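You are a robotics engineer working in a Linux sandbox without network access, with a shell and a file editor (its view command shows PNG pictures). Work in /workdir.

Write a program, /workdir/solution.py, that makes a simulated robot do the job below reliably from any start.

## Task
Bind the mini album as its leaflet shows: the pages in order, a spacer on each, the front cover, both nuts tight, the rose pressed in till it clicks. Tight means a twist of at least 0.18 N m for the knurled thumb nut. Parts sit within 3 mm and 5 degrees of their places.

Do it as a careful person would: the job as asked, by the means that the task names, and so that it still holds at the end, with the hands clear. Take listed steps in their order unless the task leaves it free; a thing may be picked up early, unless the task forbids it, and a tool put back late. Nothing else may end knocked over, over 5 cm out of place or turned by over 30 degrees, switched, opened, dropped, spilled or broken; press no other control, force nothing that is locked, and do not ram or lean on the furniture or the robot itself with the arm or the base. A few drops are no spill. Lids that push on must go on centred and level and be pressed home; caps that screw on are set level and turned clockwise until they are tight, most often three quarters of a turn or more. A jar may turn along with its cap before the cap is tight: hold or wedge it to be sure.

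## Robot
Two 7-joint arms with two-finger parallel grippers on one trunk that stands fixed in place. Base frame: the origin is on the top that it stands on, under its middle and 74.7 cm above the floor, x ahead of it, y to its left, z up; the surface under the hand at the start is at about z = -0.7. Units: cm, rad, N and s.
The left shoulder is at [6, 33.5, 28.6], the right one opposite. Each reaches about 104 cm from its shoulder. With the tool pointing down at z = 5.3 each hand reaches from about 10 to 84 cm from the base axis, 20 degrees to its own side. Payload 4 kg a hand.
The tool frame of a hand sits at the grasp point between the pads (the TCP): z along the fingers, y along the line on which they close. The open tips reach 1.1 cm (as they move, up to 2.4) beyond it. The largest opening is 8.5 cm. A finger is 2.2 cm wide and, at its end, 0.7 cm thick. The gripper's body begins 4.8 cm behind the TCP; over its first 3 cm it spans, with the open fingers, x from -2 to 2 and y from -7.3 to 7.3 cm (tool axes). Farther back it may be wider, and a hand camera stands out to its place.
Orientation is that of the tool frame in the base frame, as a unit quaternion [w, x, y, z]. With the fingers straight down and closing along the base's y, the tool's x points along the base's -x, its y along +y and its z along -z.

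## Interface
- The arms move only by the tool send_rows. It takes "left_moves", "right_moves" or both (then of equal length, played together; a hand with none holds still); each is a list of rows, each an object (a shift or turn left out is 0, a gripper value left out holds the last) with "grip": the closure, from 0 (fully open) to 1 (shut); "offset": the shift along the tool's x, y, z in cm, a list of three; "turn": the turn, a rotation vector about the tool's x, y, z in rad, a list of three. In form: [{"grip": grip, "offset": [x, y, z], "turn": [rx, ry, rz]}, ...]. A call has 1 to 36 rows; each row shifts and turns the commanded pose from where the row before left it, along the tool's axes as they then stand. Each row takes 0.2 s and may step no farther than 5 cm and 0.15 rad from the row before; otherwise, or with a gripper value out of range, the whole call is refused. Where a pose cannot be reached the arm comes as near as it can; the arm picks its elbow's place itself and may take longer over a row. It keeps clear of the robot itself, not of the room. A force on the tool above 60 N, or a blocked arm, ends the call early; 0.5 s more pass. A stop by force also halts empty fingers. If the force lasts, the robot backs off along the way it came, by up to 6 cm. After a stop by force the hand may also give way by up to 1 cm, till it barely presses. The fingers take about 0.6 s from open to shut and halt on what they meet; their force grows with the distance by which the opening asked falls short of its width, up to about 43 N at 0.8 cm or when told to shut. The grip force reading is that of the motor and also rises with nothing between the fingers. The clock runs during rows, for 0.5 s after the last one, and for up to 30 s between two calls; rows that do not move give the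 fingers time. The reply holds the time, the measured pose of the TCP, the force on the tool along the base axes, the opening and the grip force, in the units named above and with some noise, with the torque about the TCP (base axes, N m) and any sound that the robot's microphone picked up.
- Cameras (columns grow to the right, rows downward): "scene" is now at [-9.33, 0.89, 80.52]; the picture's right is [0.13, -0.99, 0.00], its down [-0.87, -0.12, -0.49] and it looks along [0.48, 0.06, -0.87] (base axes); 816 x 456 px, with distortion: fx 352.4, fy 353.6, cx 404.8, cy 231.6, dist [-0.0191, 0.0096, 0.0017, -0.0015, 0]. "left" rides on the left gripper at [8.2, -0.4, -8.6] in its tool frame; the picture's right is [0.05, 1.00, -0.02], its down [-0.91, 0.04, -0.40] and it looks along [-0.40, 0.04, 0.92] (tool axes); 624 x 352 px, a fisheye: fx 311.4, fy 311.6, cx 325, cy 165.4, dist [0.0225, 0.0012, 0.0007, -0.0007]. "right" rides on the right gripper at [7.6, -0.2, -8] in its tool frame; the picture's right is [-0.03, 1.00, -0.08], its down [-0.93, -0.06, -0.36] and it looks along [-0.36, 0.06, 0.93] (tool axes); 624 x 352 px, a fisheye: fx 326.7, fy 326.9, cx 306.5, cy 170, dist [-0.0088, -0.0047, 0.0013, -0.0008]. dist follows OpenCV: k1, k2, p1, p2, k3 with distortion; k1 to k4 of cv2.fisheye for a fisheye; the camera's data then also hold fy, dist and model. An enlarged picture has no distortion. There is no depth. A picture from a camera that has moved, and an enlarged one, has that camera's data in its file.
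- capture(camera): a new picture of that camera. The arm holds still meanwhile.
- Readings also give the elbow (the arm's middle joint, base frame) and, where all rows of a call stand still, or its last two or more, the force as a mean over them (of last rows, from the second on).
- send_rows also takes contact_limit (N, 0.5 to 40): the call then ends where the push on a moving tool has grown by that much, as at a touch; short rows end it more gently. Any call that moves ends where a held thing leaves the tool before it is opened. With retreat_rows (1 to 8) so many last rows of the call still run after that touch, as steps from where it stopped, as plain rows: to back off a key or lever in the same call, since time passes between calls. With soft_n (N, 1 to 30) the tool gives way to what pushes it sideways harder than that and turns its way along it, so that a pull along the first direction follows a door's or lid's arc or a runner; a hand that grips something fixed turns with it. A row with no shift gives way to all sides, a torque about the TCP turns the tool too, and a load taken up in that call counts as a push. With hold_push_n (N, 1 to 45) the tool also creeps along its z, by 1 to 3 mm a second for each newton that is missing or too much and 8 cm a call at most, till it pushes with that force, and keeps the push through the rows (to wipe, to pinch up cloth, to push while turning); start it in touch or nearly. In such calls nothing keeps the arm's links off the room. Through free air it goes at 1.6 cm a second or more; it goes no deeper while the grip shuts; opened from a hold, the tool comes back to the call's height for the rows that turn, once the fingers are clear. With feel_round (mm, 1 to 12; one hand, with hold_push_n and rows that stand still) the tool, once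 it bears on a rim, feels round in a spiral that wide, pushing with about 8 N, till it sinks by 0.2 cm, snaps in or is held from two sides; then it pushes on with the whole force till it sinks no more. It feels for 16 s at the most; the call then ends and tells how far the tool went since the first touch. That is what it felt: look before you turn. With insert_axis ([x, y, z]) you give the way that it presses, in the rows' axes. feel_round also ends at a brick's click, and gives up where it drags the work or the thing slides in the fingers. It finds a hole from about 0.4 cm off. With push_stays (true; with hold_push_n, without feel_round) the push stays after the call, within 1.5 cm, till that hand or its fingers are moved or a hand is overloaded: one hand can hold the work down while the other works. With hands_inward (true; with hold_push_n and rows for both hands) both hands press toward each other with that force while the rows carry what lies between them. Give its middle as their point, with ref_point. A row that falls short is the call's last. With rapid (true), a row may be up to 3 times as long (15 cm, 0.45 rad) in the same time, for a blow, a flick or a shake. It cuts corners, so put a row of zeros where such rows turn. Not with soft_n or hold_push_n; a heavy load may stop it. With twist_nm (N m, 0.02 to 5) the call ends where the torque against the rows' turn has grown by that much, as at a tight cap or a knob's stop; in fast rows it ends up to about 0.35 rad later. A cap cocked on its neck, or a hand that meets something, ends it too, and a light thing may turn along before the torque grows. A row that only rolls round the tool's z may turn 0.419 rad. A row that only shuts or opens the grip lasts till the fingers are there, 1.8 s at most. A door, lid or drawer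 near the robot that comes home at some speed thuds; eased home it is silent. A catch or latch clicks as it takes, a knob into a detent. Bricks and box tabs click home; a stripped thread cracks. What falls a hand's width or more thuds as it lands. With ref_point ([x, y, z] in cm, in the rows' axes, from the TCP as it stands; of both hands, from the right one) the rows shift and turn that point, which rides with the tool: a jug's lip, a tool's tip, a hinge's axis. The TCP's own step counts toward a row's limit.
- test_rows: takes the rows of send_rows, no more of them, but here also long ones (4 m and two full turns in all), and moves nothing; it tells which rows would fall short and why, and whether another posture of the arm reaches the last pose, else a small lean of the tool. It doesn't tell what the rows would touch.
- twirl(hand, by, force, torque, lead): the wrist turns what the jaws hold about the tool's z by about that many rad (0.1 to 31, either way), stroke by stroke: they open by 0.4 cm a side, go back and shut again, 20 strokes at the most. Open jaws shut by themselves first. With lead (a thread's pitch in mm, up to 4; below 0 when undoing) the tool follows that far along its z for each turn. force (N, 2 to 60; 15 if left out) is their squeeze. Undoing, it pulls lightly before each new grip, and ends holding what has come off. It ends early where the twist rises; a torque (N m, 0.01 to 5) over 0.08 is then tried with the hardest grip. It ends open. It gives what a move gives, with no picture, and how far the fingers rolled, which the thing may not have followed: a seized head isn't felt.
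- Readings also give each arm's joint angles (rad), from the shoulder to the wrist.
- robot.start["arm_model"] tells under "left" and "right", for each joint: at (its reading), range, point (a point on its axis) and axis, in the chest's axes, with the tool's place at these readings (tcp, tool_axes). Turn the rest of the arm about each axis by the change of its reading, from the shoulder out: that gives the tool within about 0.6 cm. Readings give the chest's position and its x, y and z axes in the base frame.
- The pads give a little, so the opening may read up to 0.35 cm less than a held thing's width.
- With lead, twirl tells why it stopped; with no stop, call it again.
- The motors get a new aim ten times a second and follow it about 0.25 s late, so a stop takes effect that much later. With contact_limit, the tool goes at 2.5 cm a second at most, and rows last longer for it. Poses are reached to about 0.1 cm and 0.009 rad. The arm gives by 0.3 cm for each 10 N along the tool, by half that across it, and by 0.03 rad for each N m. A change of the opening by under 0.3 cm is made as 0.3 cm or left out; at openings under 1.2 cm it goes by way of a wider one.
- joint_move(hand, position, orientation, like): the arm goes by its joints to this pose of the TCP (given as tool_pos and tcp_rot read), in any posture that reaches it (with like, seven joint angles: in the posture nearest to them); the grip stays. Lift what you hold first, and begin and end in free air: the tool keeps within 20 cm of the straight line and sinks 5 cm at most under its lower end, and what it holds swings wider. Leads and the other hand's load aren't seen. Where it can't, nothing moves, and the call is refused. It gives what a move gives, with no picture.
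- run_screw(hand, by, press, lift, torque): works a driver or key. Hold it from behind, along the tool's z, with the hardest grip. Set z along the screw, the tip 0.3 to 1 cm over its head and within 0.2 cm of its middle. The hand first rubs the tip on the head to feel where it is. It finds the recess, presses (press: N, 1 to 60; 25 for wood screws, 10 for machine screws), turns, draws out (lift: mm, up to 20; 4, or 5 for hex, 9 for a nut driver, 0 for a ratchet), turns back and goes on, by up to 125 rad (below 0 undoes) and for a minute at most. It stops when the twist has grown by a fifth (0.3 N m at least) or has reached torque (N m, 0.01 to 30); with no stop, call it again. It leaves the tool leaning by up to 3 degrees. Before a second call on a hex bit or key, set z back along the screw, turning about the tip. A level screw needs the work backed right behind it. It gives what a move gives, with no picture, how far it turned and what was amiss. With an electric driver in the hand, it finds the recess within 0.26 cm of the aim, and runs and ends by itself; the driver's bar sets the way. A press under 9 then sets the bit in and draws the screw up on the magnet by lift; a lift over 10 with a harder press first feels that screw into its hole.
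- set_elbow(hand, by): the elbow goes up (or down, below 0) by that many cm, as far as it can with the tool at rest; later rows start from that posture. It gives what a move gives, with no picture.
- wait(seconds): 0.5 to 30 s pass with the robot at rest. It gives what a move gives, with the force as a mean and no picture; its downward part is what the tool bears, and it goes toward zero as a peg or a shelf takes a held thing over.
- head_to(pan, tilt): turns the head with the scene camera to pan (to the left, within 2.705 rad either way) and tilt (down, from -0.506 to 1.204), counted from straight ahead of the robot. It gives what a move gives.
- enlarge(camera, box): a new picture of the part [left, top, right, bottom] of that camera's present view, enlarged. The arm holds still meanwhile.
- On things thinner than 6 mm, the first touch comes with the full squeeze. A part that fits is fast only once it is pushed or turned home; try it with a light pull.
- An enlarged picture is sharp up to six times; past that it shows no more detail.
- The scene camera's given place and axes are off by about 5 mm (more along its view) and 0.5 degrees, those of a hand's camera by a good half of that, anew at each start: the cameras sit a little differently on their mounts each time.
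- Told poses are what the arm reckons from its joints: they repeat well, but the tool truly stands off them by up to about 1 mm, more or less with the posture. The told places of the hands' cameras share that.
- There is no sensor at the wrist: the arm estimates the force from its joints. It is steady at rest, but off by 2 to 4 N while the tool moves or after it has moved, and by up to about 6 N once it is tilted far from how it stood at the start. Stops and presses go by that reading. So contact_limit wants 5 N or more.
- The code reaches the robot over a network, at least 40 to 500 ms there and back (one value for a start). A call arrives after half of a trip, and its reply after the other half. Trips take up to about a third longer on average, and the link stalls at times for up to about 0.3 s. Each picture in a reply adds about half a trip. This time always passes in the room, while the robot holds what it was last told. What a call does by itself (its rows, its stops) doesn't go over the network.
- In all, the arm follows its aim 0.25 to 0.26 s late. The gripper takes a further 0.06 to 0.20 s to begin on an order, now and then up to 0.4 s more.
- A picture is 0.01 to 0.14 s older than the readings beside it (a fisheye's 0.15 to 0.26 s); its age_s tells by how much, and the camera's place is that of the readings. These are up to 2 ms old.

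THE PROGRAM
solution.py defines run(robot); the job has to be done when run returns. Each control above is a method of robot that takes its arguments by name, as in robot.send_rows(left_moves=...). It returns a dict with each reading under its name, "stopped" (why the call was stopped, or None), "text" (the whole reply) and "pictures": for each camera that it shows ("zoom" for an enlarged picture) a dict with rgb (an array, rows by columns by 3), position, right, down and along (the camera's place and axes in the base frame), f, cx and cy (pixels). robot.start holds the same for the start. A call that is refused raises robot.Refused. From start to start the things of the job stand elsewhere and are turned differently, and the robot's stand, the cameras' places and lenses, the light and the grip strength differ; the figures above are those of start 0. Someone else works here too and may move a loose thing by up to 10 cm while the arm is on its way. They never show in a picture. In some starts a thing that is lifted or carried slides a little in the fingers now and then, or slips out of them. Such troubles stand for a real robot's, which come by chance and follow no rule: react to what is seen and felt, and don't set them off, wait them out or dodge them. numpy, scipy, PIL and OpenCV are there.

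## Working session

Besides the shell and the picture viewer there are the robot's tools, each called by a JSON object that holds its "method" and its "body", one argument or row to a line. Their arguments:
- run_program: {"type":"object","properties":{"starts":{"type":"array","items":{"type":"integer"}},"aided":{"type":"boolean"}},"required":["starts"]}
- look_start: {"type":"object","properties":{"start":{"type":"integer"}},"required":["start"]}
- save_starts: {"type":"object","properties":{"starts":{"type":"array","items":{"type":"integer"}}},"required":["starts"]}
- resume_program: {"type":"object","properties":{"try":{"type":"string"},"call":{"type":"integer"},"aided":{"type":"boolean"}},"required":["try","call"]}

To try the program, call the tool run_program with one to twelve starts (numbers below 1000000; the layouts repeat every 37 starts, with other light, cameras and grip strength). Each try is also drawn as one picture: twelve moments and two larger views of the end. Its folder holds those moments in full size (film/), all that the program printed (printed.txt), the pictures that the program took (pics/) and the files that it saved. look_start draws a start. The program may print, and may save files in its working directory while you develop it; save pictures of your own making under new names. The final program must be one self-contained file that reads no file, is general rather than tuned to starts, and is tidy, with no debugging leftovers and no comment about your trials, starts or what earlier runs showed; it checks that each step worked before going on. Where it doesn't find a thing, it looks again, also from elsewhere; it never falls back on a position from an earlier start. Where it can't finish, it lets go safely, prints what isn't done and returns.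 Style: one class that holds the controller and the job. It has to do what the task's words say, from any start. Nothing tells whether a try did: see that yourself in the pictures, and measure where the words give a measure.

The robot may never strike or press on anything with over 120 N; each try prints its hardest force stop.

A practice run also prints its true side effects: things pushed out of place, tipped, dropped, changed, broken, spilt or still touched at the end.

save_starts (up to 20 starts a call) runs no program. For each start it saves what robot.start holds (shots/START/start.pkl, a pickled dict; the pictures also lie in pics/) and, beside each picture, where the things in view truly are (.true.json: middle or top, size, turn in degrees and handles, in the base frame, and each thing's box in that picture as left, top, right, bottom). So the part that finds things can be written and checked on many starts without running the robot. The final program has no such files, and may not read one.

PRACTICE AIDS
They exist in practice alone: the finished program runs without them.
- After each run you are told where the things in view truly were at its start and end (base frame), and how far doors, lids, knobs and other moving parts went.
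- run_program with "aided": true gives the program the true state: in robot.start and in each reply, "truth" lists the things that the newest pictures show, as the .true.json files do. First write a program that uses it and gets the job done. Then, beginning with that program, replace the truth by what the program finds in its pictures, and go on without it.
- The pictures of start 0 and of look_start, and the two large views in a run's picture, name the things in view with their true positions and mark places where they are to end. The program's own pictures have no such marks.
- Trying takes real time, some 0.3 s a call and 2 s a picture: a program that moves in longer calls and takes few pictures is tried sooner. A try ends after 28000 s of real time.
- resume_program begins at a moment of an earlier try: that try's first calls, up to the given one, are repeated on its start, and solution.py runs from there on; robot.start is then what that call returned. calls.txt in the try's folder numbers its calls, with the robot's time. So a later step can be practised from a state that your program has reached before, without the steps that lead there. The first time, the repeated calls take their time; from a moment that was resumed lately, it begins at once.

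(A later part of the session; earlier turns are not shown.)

{"method": "run_program", "body": {
  "starts": [200,201,202,203,204,205,206,207,208,209,210,211]
}}

```text
start 200: the program ran to its end; ended at 1277 s after 659 calls; force stops 0; side effects: none; picture: runs/031_start200/film.png
truly, at the start (base frame, cm): red album page middle [23.5, 48.6, 1.6], turned -89.0 degrees; spine spacer middle [37.6, -17.0, 0.8], turned -96.0 degrees; orange album page middle [36.9, 32.7, 1.6], turned -89.0 degrees; spine spacer middle [37.0, -21.5, 0.8], turned 98.0 degrees; green album page middle [37.3, -4.1, 1.6], turned -89.0 degrees; spine spacer middle [36.6, -28.0, 0.8], turned 71.0 degrees; blue album page middle [36.8, 48.8, 1.6], turned -89.0 degrees; spine spacer middle [25.7, -14.1, 0.8], turned 100.0 degrees; purple album page middle [23.7, 32.6, 1.6], turned -89.0 degrees; spine spacer middle [25.1, -19.5, 0.8], turned 85.0 degrees; album front cover middle [25.6, -3.3, 1.7], turned -91.0 degrees; knurled thumb nut middle [29.1, -24.8, 0.9], turned -87.0 degrees; knurled thumb nut middle [22.9, -26.0, 0.9], turned 29.0 degrees; resin rose middle [39.9, 20.9, 1.2], turned -89.0 degrees; album leaflet middle [56.6, 39.0, 13.7], turned -88.0 degrees; light box leaflet middle [57.3, -8.0, 13.7], turned -89.0 degrees
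truly, at the end (base frame, cm): red album page middle [28.7, 14.2, 1.2], turned -90.0 degrees; spine spacer middle [28.7, 19.5, 2.2], turned -89.0 degrees; orange album page middle [28.6, 14.2, 2.1], turned -89.0 degrees; spine spacer middle [28.7, 19.5, 4.3], turned 90.0 degrees; green album page middle [28.6, 14.2, 3.1], turned -90.0 degrees; spine spacer middle [28.6, 19.5, 5.3], turned 90.0 degrees; blue album page middle [28.7, 14.2, 4.1], turned -90.0 degrees; spine spacer middle [28.6, 19.5, 1.2], turned 90.0 degrees; purple album page middle [28.7, 14.2, 5.2], turned -90.0 degrees; spine spacer middle [28.6, 19.5, 3.2], turned 90.0 degrees; album front cover middle [28.6, 14.2, 6.3], turned -90.0 degrees; knurled thumb nut middle [25.3, 19.5, 6.6], turned 81.0 degrees; knurled thumb nut middle [31.9, 19.5, 6.6], turned -162.0 degrees; resin rose middle [27.9, 12.9, 7.1], turned -90.0 degrees
The album is bound.

start 201: the program ran to its end; ended at 1253 s after 687 calls; force stops 0; side effects: none; picture: runs/031_start201/film.png
truly, at the start (base frame, cm): red album page middle [24.0, 44.6, 1.1], turned -88.0 degrees; spine spacer middle [39.7, -21.0, 0.3], turned 92.0 degrees; orange album page middle [38.1, 28.6, 1.1], turned -88.0 degrees; spine spacer middle [38.1, -25.1, 0.3], turned 85.0 degrees; green album page middle [39.3, -9.3, 1.1], turned -88.0 degrees; spine spacer middle [37.7, -31.9, 0.3], turned -79.0 degrees; blue album page middle [37.6, 45.1, 1.1], turned -88.0 degrees; spine spacer middle [27.6, -19.3, 0.3], turned 94.0 degrees; purple album page middle [24.5, 28.1, 1.1], turned -88.0 degrees; spine spacer middle [25.6, -28.0, 0.3], turned 86.0 degrees; album front cover middle [25.7, -9.8, 1.2], turned -88.0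 degrees; knurled thumb nut middle [26.9, -32.3, 0.4], turned -31.0 degrees; knurled thumb nut middle [21.6, -33.4, 0.4], turned 21.0 degrees; resin rose middle [41.4, 16.5, 0.8], turned -88.0 degrees; light box leaflet middle [59.2, -12.3, 11.5], turned -88.0 degrees; album leaflet middle [57.7, 32.7, 11.5], turned -88.0 degrees
truly, at the end (base frame, cm): red album page middle [30.0, 9.4, 0.7], turned -89.0 degrees; spine spacer middle [29.8, 14.7, 1.8], turned 91.0 degrees; orange album page middle [30.0, 9.4, 1.7], turned -89.0 degrees; spine spacer middle [29.8, 14.8, 2.9], turned 92.0 degrees; green album page middle [30.0, 9.3, 2.7], turned -88.0 degrees; spine spacer middle [29.8, 14.7, 5.0], turned -89.0 degrees; blue album page middle [30.0, 9.3, 3.8], turned -89.0 degrees; spine spacer middle [29.9, 14.8, 0.8], turned 92.0 degrees; purple album page middle [30.0, 9.3, 4.8], turned -88.0 degrees; spine spacer middle [29.8, 14.7, 3.9], turned 91.0 degrees; album front cover middle [30.0, 9.3, 6.0], turned -88.0 degrees; knurled thumb nut middle [26.4, 14.7, 6.3], turned 146.0 degrees; knurled thumb nut middle [33.2, 14.9, 6.3], turned -162.0 degrees; resin rose middle [29.3, 7.9, 6.9], turned -89.0 degrees
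Trying again: the spacer is no longer where it was.
Trying again: the purple page has slipped out of the fingers.
The album is bound.

start 202: the program ran to its end; ended at 1817 s after 975 calls; force stops 0; side effects: none; picture: runs/031_start202/film.png
truly, at the start (base frame, cm): red album page middle [32.2, 45.5, 1.4], turned -95.0 degrees; spine spacer middle [40.6, -20.9, 0.5], turned 89.0 degrees; orange album page middle [44.0, 28.0, 1.4], turned -95.0 degrees; spine spacer middle [38.4, -26.1, 0.5], turned 73.0 degrees; green album page middle [40.6, -9.1, 1.4], turned -95.0 degrees; spine spacer middle [37.3, -30.7, 0.5], turned 71.0 degrees; blue album page middle [45.5, 44.3, 1.4], turned -95.0 degrees; spine spacer middle [27.9, -17.6, 0.5], turned -100.0 degrees; purple album page middle [30.7, 29.3, 1.4], turned -95.0 degrees; spine spacer middle [25.7, -24.6, 0.5], turned 85.0 degrees; album front cover middle [27.5, -5.5, 1.5], turned -100.0 degrees; knurled thumb nut middle [28.2, -28.9, 0.7], turned 55.0 degrees; knurled thumb nut middle [23.2, -28.4, 0.7], turned -149.0 degrees; resin rose middle [45.8, 15.9, 1.0], turned -95.0 degrees; light box leaflet middle [60.0, -14.8, 13.2], turned -95.0 degrees; album leaflet middle [64.1, 30.0, 13.2], turned -95.0 degrees
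truly, at the end (base frame, cm): red album page middle [33.7, 10.2, 1.0], turned -95.0 degrees; spine spacer middle [34.3, 15.5, 1.1], turned 85.0 degrees; orange album page middle [33.8, 10.2, 1.9], turned -95.0 degrees; spine spacer middle [34.2, 15.5, 3.2], turned 85.0 degrees; green album page middle [33.7, 10.2, 2.9], turned -95.0 degrees; spine spacer middle [34.2, 15.6, 4.2], turned 85.0 degrees; blue album page middle [33.7, 10.2, 4.0], turned -95.0 degrees; spine spacer middle [27.7, -14.6, 0.5], turned -102.0 degrees; purple album page middle [33.7, 10.3, 5.0], turned -96.0 degrees; spine spacer middle [34.2, 15.6, 2.1], turned 85.0 degrees; album front cover middle [27.6, -4.8, 1.5], turned -100.0 degrees; knurled thumb nut middle [28.3, -29.0, 0.7], turned 55.0 degrees; knurled thumb nut middle [23.2, -28.4, 0.7], turned -149.0 degrees; resin rose middle [45.8, 15.9, 1.0], turned -95.0 degrees
Trying again: the spacer is no longer where it was.
Trying again: the fingers met something above the spacer.
Trying again: the fingers met something above the spacer.
Trying again: the fingers met something above the spacer.
Trying again: the fingers met something above the spacer.
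Trying again: the fingers met something above the spacer.
Trying again: the fingers met something above the spacer.
Trying again: the fingers met something above the spacer.
Trying again: the fingers met something above the spacer.
Trying again: the fingers met something above the spacer.
Trying again: the fingers met something above the spacer.
Trying again: the fingers met something above the spacer.
Trying again: the fingers met something above the spacer.
Trying again: the fingers met something above the spacer.
Trying again: the fingers met something above the spacer.
Trying again: the fingers met something above the spacer.
Trying again: the fingers met something above the spacer.
Trying again: the fingers met something above the spacer.
Trying again: the fingers met something above the spacer.
Trying again: the fingers met something above the spacer.
Trying again: the fingers met something above the spacer.
Trying again: the fingers met something above the spacer.
Trying again: the fingers met something above the spacer.
Trying again: the fingers met something above the spacer.
Trying again: the fingers met something above the spacer.
Trying again: the fingers met something above the spacer.
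Trying again: the fingers met something above the spacer.
Trying again: the fingers met something above the spacer.
Trying again: the fingers met something above the spacer.
Trying again: the fingers met something above the spacer.
Trying again: the fingers met something above the spacer.
Trying again: the fingers met something above the spacer.
Trying again: the fingers met something above the spacer.
Trying again: the fingers met something above the spacer.
Trying again: the fingers met something above the spacer.
Giving up, as the fingers met something above the spacer. Not done: laying in the spacer, laying in the front cover, setting on the first nut, tightening the first nut, setting on the second nut, tightening the second nut, trying the first nut again, trying the second nut again, pressing in the rose.

start 203: the program ran to its end; ended at 1230 s after 703 calls; force stops 0; side effects: none; picture: runs/031_start203/film.png
truly, at the start (base frame, cm): red album page middle [22.3, 48.2, 1.3], turned -88.0 degrees; spine spacer middle [38.5, -13.6, 0.5], turned 79.0 degrees; orange album page middle [35.9, 32.6, 1.3], turned -88.0 degrees; spine spacer middle [38.1, -21.0, 0.5], turned 81.0 degrees; green album page middle [36.9, -4.0, 1.3], turned -88.0 degrees; spine spacer middle [36.9, -26.5, 0.5], turned 74.0 degrees; blue album page middle [35.4, 48.6, 1.3], turned -88.0 degrees; spine spacer middle [23.7, -16.9, 0.5], turned 89.0 degrees; purple album page middle [22.7, 32.3, 1.3], turned -88.0 degrees; spine spacer middle [23.8, -21.7, 0.5], turned 97.0 degrees; album front cover middle [23.8, -4.3, 1.4], turned -88.0 degrees; knurled thumb nut middle [26.2, -28.2, 0.6], turned 82.0 degrees; knurled thumb nut middle [19.0, -26.8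, 0.6], turned -179.0 degrees; resin rose middle [39.0, 21.0, 1.0], turned -88.0 degrees; album leaflet middle [55.8, 37.4, 13.4], turned -88.0 degrees; light box leaflet middle [57.0, -7.6, 13.4], turned -88.0 degrees
truly, at the end (base frame, cm): red album page middle [28.0, 14.1, 0.9], turned -89.0 degrees; spine spacer middle [27.9, 19.3, 1.0], turned 91.0 degrees; orange album page middle [28.0, 14.1, 1.9], turned -89.0 degrees; spine spacer middle [27.8, 19.3, 4.0], turned 92.0 degrees; green album page middle [28.0, 14.1, 2.9], turned -89.0 degrees; blue album page middle [27.9, 14.1, 3.9], turned -89.0 degrees; purple album page middle [28.0, 14.1, 4.9], turned -89.0 degrees; album front cover middle [28.0, 14.0, 6.0], turned -89.0 degrees; knurled thumb nut middle [24.6, 19.3, 6.3], turned -120.0 degrees; knurled thumb nut middle [31.1, 19.4, 6.3], turned -104.0 degrees; resin rose middle [27.3, 12.7, 6.8], turned -89.0 degrees
Trying again: the spacer has slipped out of the fingers.
Trying again: the spacer has slipped out of the fingers.
Trying again: the nut has slipped out of the fingers.
The album is bound.

start 204: the program ran to its end; ended at 1078 s after 648 calls; force stops 0; side effects: none; picture: runs/031_start204/film.png
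truly, at the start (base frame, cm): red album page middle [34.1, 40.5, 1.6], turned -100.0 degrees; spine spacer middle [38.2, -23.8, 0.8], turned 63.0 degrees; orange album page middle [44.2, 22.8, 1.6], turned -100.0 degrees; spine spacer middle [33.9, -29.3, 0.8], turned 87.0 degrees; green album page middle [38.1, -12.9, 1.6], turned -100.0 degrees; spine spacer middle [33.8, -34.2, 0.8], turned 92.0 degrees; blue album page middle [46.9, 38.3, 1.6], turned -100.0 degrees; spine spacer middle [23.4, -21.7, 0.8], turned 80.0 degrees; purple album page middle [31.4, 25.0, 1.6], turned -100.0 degrees; spine spacer middle [22.5, -26.7, 0.8], turned 85.0 degrees; album front cover middle [25.2, -10.7, 1.7], turned -100.0 degrees; knurled thumb nut middle [23.7, -30.6, 1.0], turned -31.0 degrees; knurled thumb nut middle [16.4, -29.6, 1.0], turned 108.0 degrees; resin rose middle [45.0, 10.9, 1.3], turned -100.0 degrees; light box leaflet middle [57.1, -20.6, 12.3], turned -100.0 degrees; album leaflet middle [63.6, 25.8, 12.3], turned -97.0 degrees
truly, at the end (base frame, cm): red album page middle [33.0, 6.3, 1.2], turned -100.0 degrees; spine spacer middle [33.8, 11.5, 2.3], turned 80.0 degrees; orange album page middle [33.0, 6.3, 2.2], turned -100.0 degrees; spine spacer middle [33.8, 11.4, 4.3], turned 80.0 degrees; green album page middle [33.0, 6.3, 3.2], turned -100.0 degrees; spine spacer middle [33.8, 11.4, 5.3], turned 80.0 degrees; blue album page middle [33.0, 6.3, 4.2], turned -100.0 degrees; spine spacer middle [33.8, 11.5, 1.3], turned 80.0 degrees; purple album page middle [33.0, 6.3, 5.2], turned -100.0 degrees; spine spacer middle [33.8, 11.4, 3.3], turned 80.0 degrees; album front cover middle [32.9, 6.3, 6.2], turned -100.0 degrees; knurled thumb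 nut middle [30.6, 12.0, 6.5], turned -28.0 degrees; knurled thumb nut middle [37.0, 10.9, 6.5], turned 112.0 degrees; resin rose middle [31.9, 5.1, 7.1], turned -100.0 degrees
The album is bound.

start 205: the program ran to its end; ended at 1099 s after 607 calls; force stops 0; side effects: none; picture: runs/031_start205/film.png
truly, at the start (base frame, cm): red album page middle [36.8, 37.1, 2.0], turned -101.0 degrees; spine spacer middle [38.7, -29.7, 1.1], turned 78.0 degrees; orange album page middle [47.0, 18.3, 2.0], turned -101.0 degrees; spine spacer middle [37.3, -36.5, 1.1], turned 64.0 degrees; green album page middle [39.9, -19.0, 2.0], turned -101.0 degrees; spine spacer middle [32.9, -40.7, 1.1], turned 73.0 degrees; blue album page middle [50.2, 34.6, 2.0], turned -101.0 degrees; spine spacer middle [23.9, -28.9, 1.1], turned 89.0 degrees; purple album page middle [33.7, 20.9, 2.0], turned -101.0 degrees; spine spacer middle [24.3, -33.8, 1.1], turned 76.0 degrees; album front cover middle [26.9, -15.1, 2.1], turned -97.0 degrees; knurled thumb nut middle [22.6, -38.1, 1.3], turned 167.0 degrees; knurled thumb nut middle [19.0, -37.8, 1.3], turned 26.0 degrees; resin rose middle [47.6, 5.8, 1.6], turned -101.0 degrees; light box leaflet middle [58.6, -26.1, 12.4], turned -101.0 degrees; album back cover middle [34.9, 1.3, 4.2], turned -101.0 degrees
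truly, at the end (base frame, cm): red album page middle [34.9, 1.3, 1.5], turned -101.0 degrees; spine spacer middle [36.0, 6.7, 1.6], turned 79.0 degrees; orange album page middle [34.9, 1.3, 2.6], turned -101.0 degrees; spine spacer middle [36.0, 6.6, 4.7], turned 79.0 degrees; green album page middle [34.8, 1.3, 3.6], turned -101.0 degrees; spine spacer middle [35.9, 6.7, 5.8], turned 79.0 degrees; blue album page middle [34.9, 1.2, 4.6], turned -101.0 degrees; spine spacer middle [35.9, 6.7, 2.6], turned 79.0 degrees; purple album page middle [34.9, 1.3, 5.7], turned -101.0 degrees; spine spacer middle [35.9, 6.6, 3.7], turned 79.0 degrees; album front cover middle [34.9, 1.2, 6.8], turned -101.0 degrees; knurled thumb nut middle [39.3, 6.0, 7.1], turned -176.0 degrees; knurled thumb nut middle [32.6, 7.3, 7.1], turned 43.0 degrees; resin rose middle [33.9, 0.0, 7.7], turned -101.0 degrees
The album is bound.

start 206: the program ran to its end; ended at 1066 s after 659 calls; force stops 0; side effects: none; picture: runs/031_start206/film.png
truly, at the start (base frame, cm): red album page middle [18.0, 47.3, 1.5], turned -81.0 degrees; spine spacer middle [39.8, -12.2, 0.7], turned -81.0 degrees; orange album page middle [33.3, 33.5, 1.5], turned -81.0 degrees; spine spacer middle [41.5, -18.5, 0.7], turned 89.0 degrees; green album page middle [38.7, -2.6, 1.5], turned -81.0 degrees; spine spacer middle [42.8, -23.9, 0.7], turned 104.0 degrees; blue album page middle [30.9, 49.2, 1.5], turned -81.0 degrees; spine spacer middle [25.5, -16.3, 0.7], turned 98.0 degrees; purple album page middle [20.3, 31.5, 1.5], turned -81.0 degrees; spine spacer middle [27.7, -21.4, 0.7], turned -87.0 degrees; album front cover middle [26.4, -5.1, 1.6], turned -82.0 degrees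; knurled thumb nut middle [34.9, -26.1, 0.8], turned 163.0 degrees; knurled thumb nut middle [23.5, -26.3, 0.8], turned -70.0 degrees; resin rose middle [37.8, 22.3, 1.2], turned -81.0 degrees; album leaflet middle [52.5, 42.9, 13.5], turned -81.0 degrees; light box leaflet middle [59.1, -3.9, 13.5], turned -81.0 degrees
truly, at the end (base frame, cm): red album page middle [27.7, 14.2, 1.1], turned -82.0 degrees; spine spacer middle [27.0, 19.3, 2.2], turned -82.0 degrees; orange album page middle [27.7, 14.1, 2.0], turned -82.0 degrees; spine spacer middle [27.0, 19.3, 4.1], turned 98.0 degrees; green album page middle [27.7, 14.1, 3.0], turned -82.0 degrees; spine spacer middle [26.9, 19.3, 5.1], turned 98.0 degrees; blue album page middle [27.7, 14.2, 4.0], turned -82.0 degrees; spine spacer middle [26.9, 19.3, 1.2], turned 98.0 degrees; purple album page middle [27.7, 14.1, 5.0], turned -82.0 degrees; album front cover middle [27.7, 14.1, 6.1], turned -82.0 degrees; knurled thumb nut middle [23.7, 18.9, 6.5], turned -71.0 degrees; knurled thumb nut middle [30.2, 19.8, 6.5], turned -34.0 degrees; resin rose middle [27.2, 12.7, 7.0], turned -82.0 degrees
The album is bound.

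start 207: the program ran to its end; ended at 1126 s after 633 calls; force stops 0; side effects: none; picture: runs/031_start207/film.png
truly, at the start (base frame, cm): red album page middle [29.9, 44.9, 1.3], turned -93.0 degrees; spine spacer middle [39.3, -19.4, 0.5], turned 81.0 degrees; orange album page middle [42.5, 27.7, 1.3], turned -93.0 degrees; spine spacer middle [39.0, -25.7, 0.5], turned -103.0 degrees; green album page middle [40.3, -10.0, 1.3], turned -93.0 degrees; spine spacer middle [37.3, -31.8, 0.5], turned 110.0 degrees; blue album page middle [43.4, 44.1, 1.3], turned -93.0 degrees; spine spacer middle [27.3, -20.8, 0.5], turned -81.0 degrees; purple album page middle [29.0, 28.5, 1.3], turned -93.0 degrees; spine spacer middle [25.8, -26.1, 0.5], turned 87.0 degrees; album front cover middle [27.8, -9.4, 1.4], turned -98.0 degrees; knurled thumb nut middle [29.3, -33.4, 0.6], turned -167.0 degrees; knurled thumb nut middle [20.9, -30.6, 0.6], turned -95.0 degrees; resin rose middle [44.7, 15.4, 1.0], turned -93.0 degrees; album leaflet middle [61.9, 31.6, 11.7], turned -94.0 degrees; light box leaflet middle [59.8, -14.8, 11.7], turned -93.0 degrees
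truly, at the end (base frame, cm): red album page middle [32.7, 9.3, 0.9], turned -93.0 degrees; spine spacer middle [33.0, 14.7, 1.0], turned 87.0 degrees; orange album page middle [32.7, 9.3, 1.9], turned -93.0 degrees; spine spacer middle [33.1, 14.7, 4.1], turned -93.0 degrees; green album page middle [32.7, 9.3, 3.0], turned -93.0 degrees; spine spacer middle [33.0, 14.7, 5.1], turned 87.0 degrees; blue album page middle [32.7, 9.3, 4.0], turned -93.0 degrees; spine spacer middle [33.0, 14.7, 2.0], turned -93.0 degrees; purple album page middle [32.7, 9.3, 5.0], turned -93.0 degrees; spine spacer middle [33.0, 14.7, 3.1], turned 87.0 degrees; album front cover middle [32.8, 9.2, 6.2], turned -93.0 degrees; knurled thumb nut middle [36.4, 14.5, 6.5], turned -141.0 degrees; knurled thumb nut middle [29.7, 14.9, 6.5], turned -70.0 degrees; resin rose middle [31.9, 7.9, 7.0], turned -94.0 degrees
Trying again: the red page has slipped out of the fingers.
The album is bound.

start 208: the program ran to its end; ended at 1136 s after 674 calls; force stops 0; side effects: none; picture: runs/031_start208/film.png
truly, at the start (base frame, cm): red album page middle [26.3, 31.8, 1.1], turned -84.0 degrees; spine spacer middle [46.3, -31.9, 0.3], turned -95.0 degrees; orange album page middle [41.0, 17.2, 1.1], turned -84.0 degrees; spine spacer middle [46.3, -36.8, 0.3], turned 103.0 degrees; green album page middle [44.6, -19.3, 1.1], turned -84.0 degrees; spine spacer middle [47.6, -40.5, 0.3], turned -70.0 degrees; blue album page middle [39.4, 33.1, 1.1], turned -84.0 degrees; spine spacer middle [31.8, -32.3, 0.3], turned 95.0 degrees; purple album page middle [27.9, 15.9, 1.1], turned -84.0 degrees; spine spacer middle [34.1, -37.5, 0.3], turned 104.0 degrees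; album front cover middle [31.7, -19.6, 1.2], turned -81.0 degrees; knurled thumb nut middle [36.4, -40.6, 0.4], turned 85.0 degrees; knurled thumb nut middle [26.9, -45.1, 0.4], turned 107.0 degrees; resin rose middle [45.0, 5.8, 0.8], turned -84.0 degrees; light box leaflet middle [64.9, -21.5, 11.9], turned -84.0 degrees; album leaflet middle [59.7, 22.5, 11.9], turned -83.0 degrees
truly, at the end (base frame, cm): red album page middle [34.3, -1.9, 0.7], turned -85.0 degrees; spine spacer middle [33.9, 3.4, 1.8], turned -85.0 degrees; orange album page middle [34.3, -1.9, 1.7], turned -85.0 degrees; spine spacer middle [33.9, 3.3, 3.8], turned 96.0 degrees; green album page middle [34.4, -1.9, 2.7], turned -85.0 degrees; spine spacer middle [33.9, 3.3, 4.8], turned -84.0 degrees; blue album page middle [34.4, -1.9, 3.7], turned -85.0 degrees; spine spacer middle [33.8, 3.4, 0.8], turned 95.0 degrees; purple album page middle [34.4, -1.9, 4.7], turned -85.0 degrees; spine spacer middle [33.9, 3.4, 2.8], turned 95.0 degrees; album front cover middle [34.4, -1.9, 5.8], turned -85.0 degrees; knurled thumb nut middle [30.6, 3.1, 6.1], turned -109.0 degrees; knurled thumb nut middle [37.2, 3.7, 6.1], turned -87.0 degrees; resin rose middle [33.8, -3.3, 6.7], turned -85.0 degrees
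Trying again: the spacer is no longer where it was.
The album is bound.

start 209: the program ran to its end; ended at 1281 s after 697 calls; force stops 0; side effects: none; picture: runs/031_start209/film.png
truly, at the start (base frame, cm): red album page middle [25.9, 43.3, 1.0], turned -87.0 degrees; spine spacer middle [40.8, -19.3, 0.2], turned 96.0 degrees; orange album page middle [39.9, 27.8, 1.0], turned -87.0 degrees; spine spacer middle [41.4, -26.5, 0.2], turned 82.0 degrees; green album page middle [41.6, -9.1, 1.0], turned -87.0 degrees; spine spacer middle [44.2, -30.6, 0.2], turned -103.0 degrees; blue album page middle [39.1, 43.9, 1.0], turned -87.0 degrees; spine spacer middle [28.8, -21.6, 0.2], turned 96.0 degrees; purple album page middle [26.6, 27.2, 1.0], turned -87.0 degrees; spine spacer middle [29.1, -26.3, 0.2], turned 93.0 degrees; album front cover middle [28.6, -8.6, 1.1], turned -89.0 degrees; knurled thumb nut middle [32.9, -30.7, 0.3], turned -126.0 degrees; knurled thumb nut middle [26.4, -32.8, 0.3], turned -95.0 degrees; resin rose middle [43.2, 16.1, 0.7], turned -87.0 degrees; album leaflet middle [59.6, 35.7, 12.4], turned -88.0 degrees; light box leaflet middle [61.7, -12.2, 12.4], turned -87.0 degrees
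truly, at the end (base frame, cm): red album page middle [32.3, 8.9, 0.6], turned -88.0 degrees; spine spacer middle [32.0, 14.2, 0.7], turned 92.0 degrees; orange album page middle [32.3, 8.9, 1.6], turned -88.0 degrees; spine spacer middle [32.1, 14.2, 3.7], turned 92.0 degrees; green album page middle [32.3, 8.9, 2.6], turned -88.0 degrees; spine spacer middle [32.1, 14.2, 4.7], turned -88.0 degrees; blue album page middle [32.2, 8.9, 3.6], turned -88.0 degrees; spine spacer middle [32.1, 14.2, 1.7], turned 92.0 degrees; purple album page middle [32.2, 8.9, 4.6], turned -88.0 degrees; spine spacer middle [32.0, 14.3, 2.7], turned 92.0 degrees; album front cover middle [32.3, 8.9, 5.7], turned -88.0 degrees; knurled thumb nut middle [28.7, 14.1, 6.0], turned 129.0 degrees; knurled thumb nut middle [35.3, 14.4, 6.0], turned 160.0 degrees; resin rose middle [31.6, 7.5, 6.6], turned -88.0 degrees
Trying again: the spacer has slipped out of the fingers.
The album is bound.

start 210: the program ran to its end; ended at 998 s after 638 calls; force stops 0; side effects: none; picture: runs/031_start210/film.png
truly, at the start (base frame, cm): red album page middle [22.2, 31.3, 1.4], turned -80.0 degrees; spine spacer middle [47.0, -30.6, 0.5], turned 99.0 degrees; orange album page middle [38.0, 18.0, 1.4], turned -80.0 degrees; spine spacer middle [47.6, -35.1, 0.5], turned 104.0 degrees; green album page middle [44.5, -17.8, 1.4], turned -80.0 degrees; spine spacer middle [48.4, -39.9, 0.5], turned 115.0 degrees; blue album page middle [35.1, 33.7, 1.4], turned -80.0 degrees; spine spacer middle [33.5, -32.1, 0.5], turned 99.0 degrees; purple album page middle [25.1, 15.7, 1.4], turned -80.0 degrees; spine spacer middle [33.2, -36.8, 0.5], turned 93.0 degrees; album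 front cover middle [31.9, -19.6, 1.5], turned -81.0 degrees; knurled thumb nut middle [39.6, -39.9, 0.7], turned 44.0 degrees; knurled thumb nut middle [33.0, -41.0, 0.7], turned 61.0 degrees; resin rose middle [42.8, 7.1, 1.0], turned -80.0 degrees; light box leaflet middle [65.0, -18.4, 12.4], turned -80.0 degrees; album work board middle [34.8, -1.1, 0.1], turned -80.0 degrees
truly, at the end (base frame, cm): red album page middle [33.0, -1.4, 0.9], turned -80.0 degrees; spine spacer middle [32.1, 3.7, 3.0], turned -80.0 degrees; orange album page middle [33.0, -1.4, 1.9], turned -80.0 degrees; spine spacer middle [32.0, 3.7, 4.0], turned -80.0 degrees; green album page middle [33.0, -1.4, 2.9], turned -80.0 degrees; spine spacer middle [32.1, 3.7, 5.0], turned -80.0 degrees; blue album page middle [33.0, -1.4, 3.9], turned -80.0 degrees; spine spacer middle [32.1, 3.8, 1.0], turned 100.0 degrees; purple album page middle [33.0, -1.4, 4.9], turned -80.0 degrees; spine spacer middle [32.0, 3.8, 2.0], turned 100.0 degrees; album front cover middle [33.0, -1.5, 6.0], turned -80.0 degrees; knurled thumb nut middle [28.8, 3.2, 6.3], turned 148.0 degrees; knurled thumb nut middle [35.3, 4.3, 6.3], turned 166.0 degrees; resin rose middle [32.4, -2.9, 6.9], turned -80.0 degrees
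The album is bound.

start 211: the program ran to its end; ended at 1212 s after 667 calls; force stops 0; side effects: none; picture: runs/031_start211/film.png
truly, at the start (base frame, cm): red album page middle [31.6, 46.8, 1.7], turned -92.0 degrees; spine spacer middle [41.5, -20.1, 0.8], turned 76.0 degrees; orange album page middle [44.5, 30.0, 1.7], turned -92.0 degrees; spine spacer middle [42.1, -24.9, 0.8], turned -95.0 degrees; green album page middle [43.1, -7.5, 1.7], turned -92.0 degrees; spine spacer middle [40.4, -30.4, 0.8], turned -79.0 degrees; blue album page middle [45.1, 46.3, 1.7], turned -92.0 degrees; spine spacer middle [29.0, -19.3, 0.8], turned 77.0 degrees; purple album page middle [31.0, 30.5, 1.7], turned -92.0 degrees; spine spacer middle [29.7, -24.2, 0.8], turned -85.0 degrees; album front cover middle [29.6, -7.8, 1.8], turned -91.0 degrees; knurled thumb nut middle [30.9, -29.8, 1.0], turned 80.0 degrees; knurled thumb nut middle [23.6, -29.0, 1.0], turned 53.0 degrees; resin rose middle [46.9, 17.9, 1.4], turned -92.0 degrees; album leaflet middle [63.9, 37.8, 13.4], turned -91.0 degrees; light box leaflet middle [62.8, -12.0, 13.4], turned -92.0 degrees
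truly, at the end (base frame, cm): red album page middle [35.1, 11.6, 1.3], turned -93.0 degrees; spine spacer middle [35.4, 17.0, 1.3], turned 87.0 degrees; orange album page middle [35.1, 11.5, 2.3], turned -92.0 degrees; spine spacer middle [35.4, 16.9, 4.4], turned -93.0 degrees; green album page middle [35.1, 11.5, 3.3], turned -93.0 degrees; spine spacer middle [35.4, 16.9, 5.5], turned -93.0 degrees; blue album page middle [35.1, 11.5, 4.3], turned -93.0 degrees; spine spacer middle [35.4, 16.9, 2.4], turned 87.0 degrees; purple album page middle [35.2, 11.6, 5.3], turned -93.0 degrees; spine spacer middle [35.4, 17.0, 3.4], turned -93.0 degrees; album front cover middle [35.2, 11.5, 6.5], turned -93.0 degrees; knurled thumb nut middle [38.7, 16.8, 6.8], turned 123.0 degrees; knurled thumb nut middle [32.0, 17.1, 6.8], turned 3.0 degrees; resin rose middle [34.3, 10.2, 7.4], turned -93.0 degrees
Trying again: joint_move was refused: it found no way there; nothing moved.
Trying again: the nut is no longer where it was.
The album is bound.
```

View /workdir/runs/031_start202/film.png

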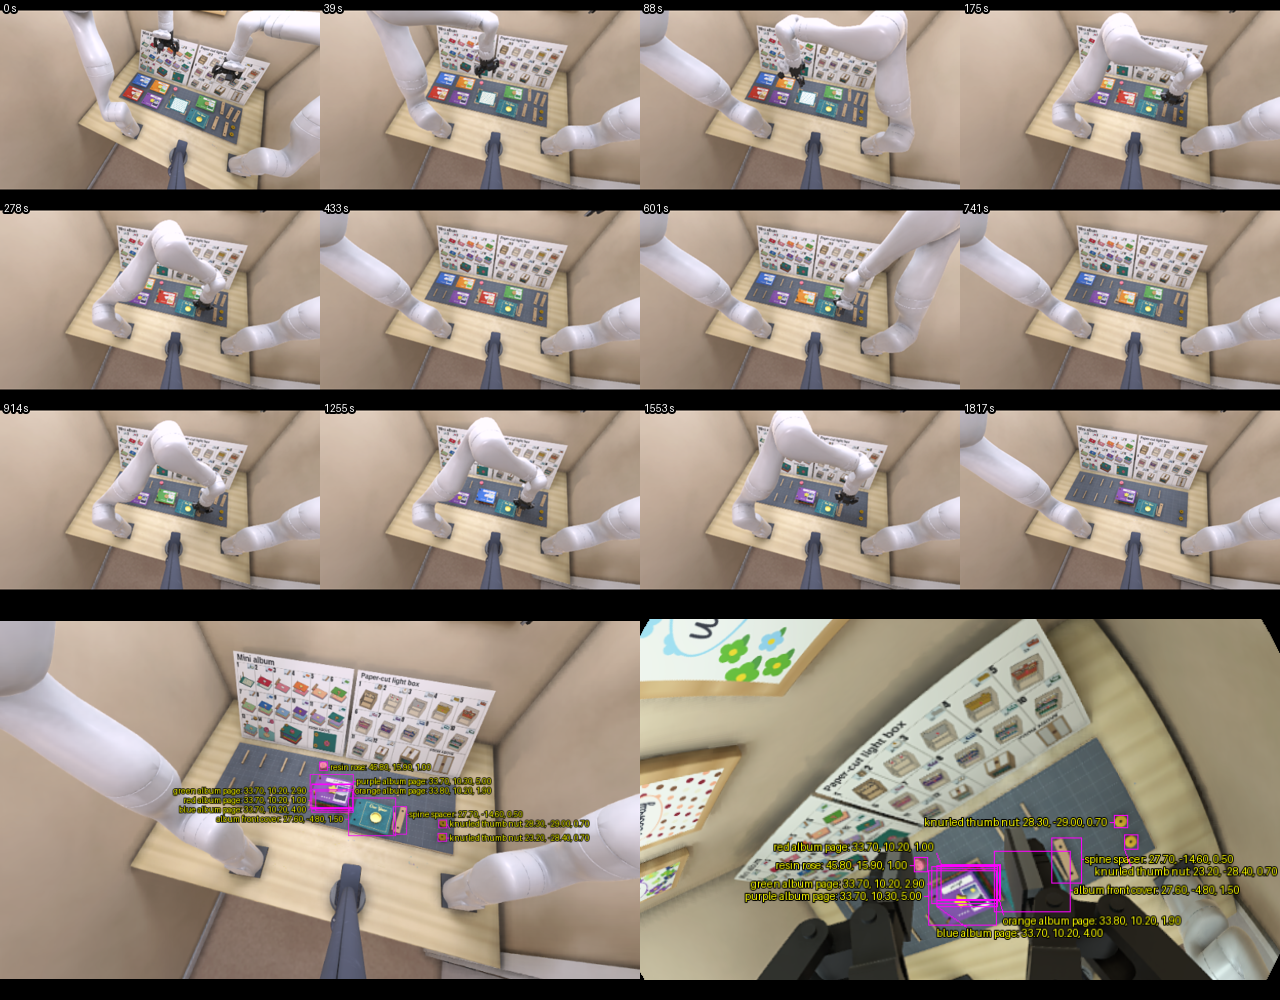

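```bash
cd /workdir/runs/031_start202 && ls; ls pics | wc -l; ls pics | tail -12; tail -40 calls.txt | cut -c1-260
```

```text
calls.txt
film
film.png
pics
printed.txt
solution.py
558
980_zoom.json
980_zoom.png
984_zoom.json
984_zoom.png
991_zoom.json
991_zoom.png
992_zoom.json
992_zoom.png
993_zoom.json
993_zoom.png
998_zoom.json
998_zoom.png
936 1736.0 s send_rows
937 1738.2 s send_rows
938 1739.8 s send_rows
939 1741.0 s send_rows
940 1743.6 s send_rows
941 1747.2 s joint_move
942 1747.5 s enlarge
943 1749.1 s enlarge
944 1753.5 s enlarge
945 1759.1 s joint_move
946 1760.5 s send_rows
947 1761.7 s wait
948 1762.0 s enlarge
949 1764.2 s send_rows
950 1767.8 s send_rows
951 1769.0 s wait
952 1769.3 s enlarge
953 1770.7 s send_rows
954 1772.9 s send_rows
955 1774.5 s send_rows
956 1775.7 s send_rows
957 1778.3 s send_rows
958 1781.8 s joint_move
959 1782.3 s enlarge
960 1783.7 s enlarge
961 1787.4 s enlarge
962 1794.0 s joint_move
963 1795.4 s send_rows
964 1796.8 s wait
965 1797.0 s enlarge
966 1799.0 s send_rows
967 1802.8 s send_rows
968 1804.1 s wait
969 1804.4 s enlarge
970 1805.8 s send_rows
971 1808.0 s send_rows
972 1809.4 s send_rows
973 1810.6 s send_rows
974 1813.2 s send_rows
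975 1817.1 s joint_move
```

```bash
cd /workdir/runs/031_start202 && ls pics/*.png | sed 's/pics\///' | sort -n | tail -12 | tr '\n' ' '; python3 - <<'E'
import glob,re
from PIL import Image
fs=sorted(glob.glob('pics/*_zoom.png'),key=lambda f:int(re.findall(r'(\d+)_',f)[0]))
sel=[fs[-1],fs[-2],fs[-6],fs[-7],fs[-11],fs[-4]]
W=Image.new('RGB',(1500,900))
for i,f in enumerate(sel):
    im=Image.open(f); im.thumbnail((500,450)); W.paste(im,(i%3*500,i//3*450))
W.save('/workdir/dev/a.png'); print(sel)
E
```

```text
998_zoom.png 1002_zoom.png 1009_zoom.png 1010_zoom.png 1011_zoom.png 1015_zoom.png 1019_zoom.png 1026_zoom.png 1027_zoom.png 1028_zoom.png 1032_zoom.png 1036_zoom.png ['pics/1036_zoom.png', 'pics/1032_zoom.png', 'pics/1019_zoom.png', 'pics/1015_zoom.png', 'pics/1002_zoom.png', 'pics/1027_zoom.png']
```

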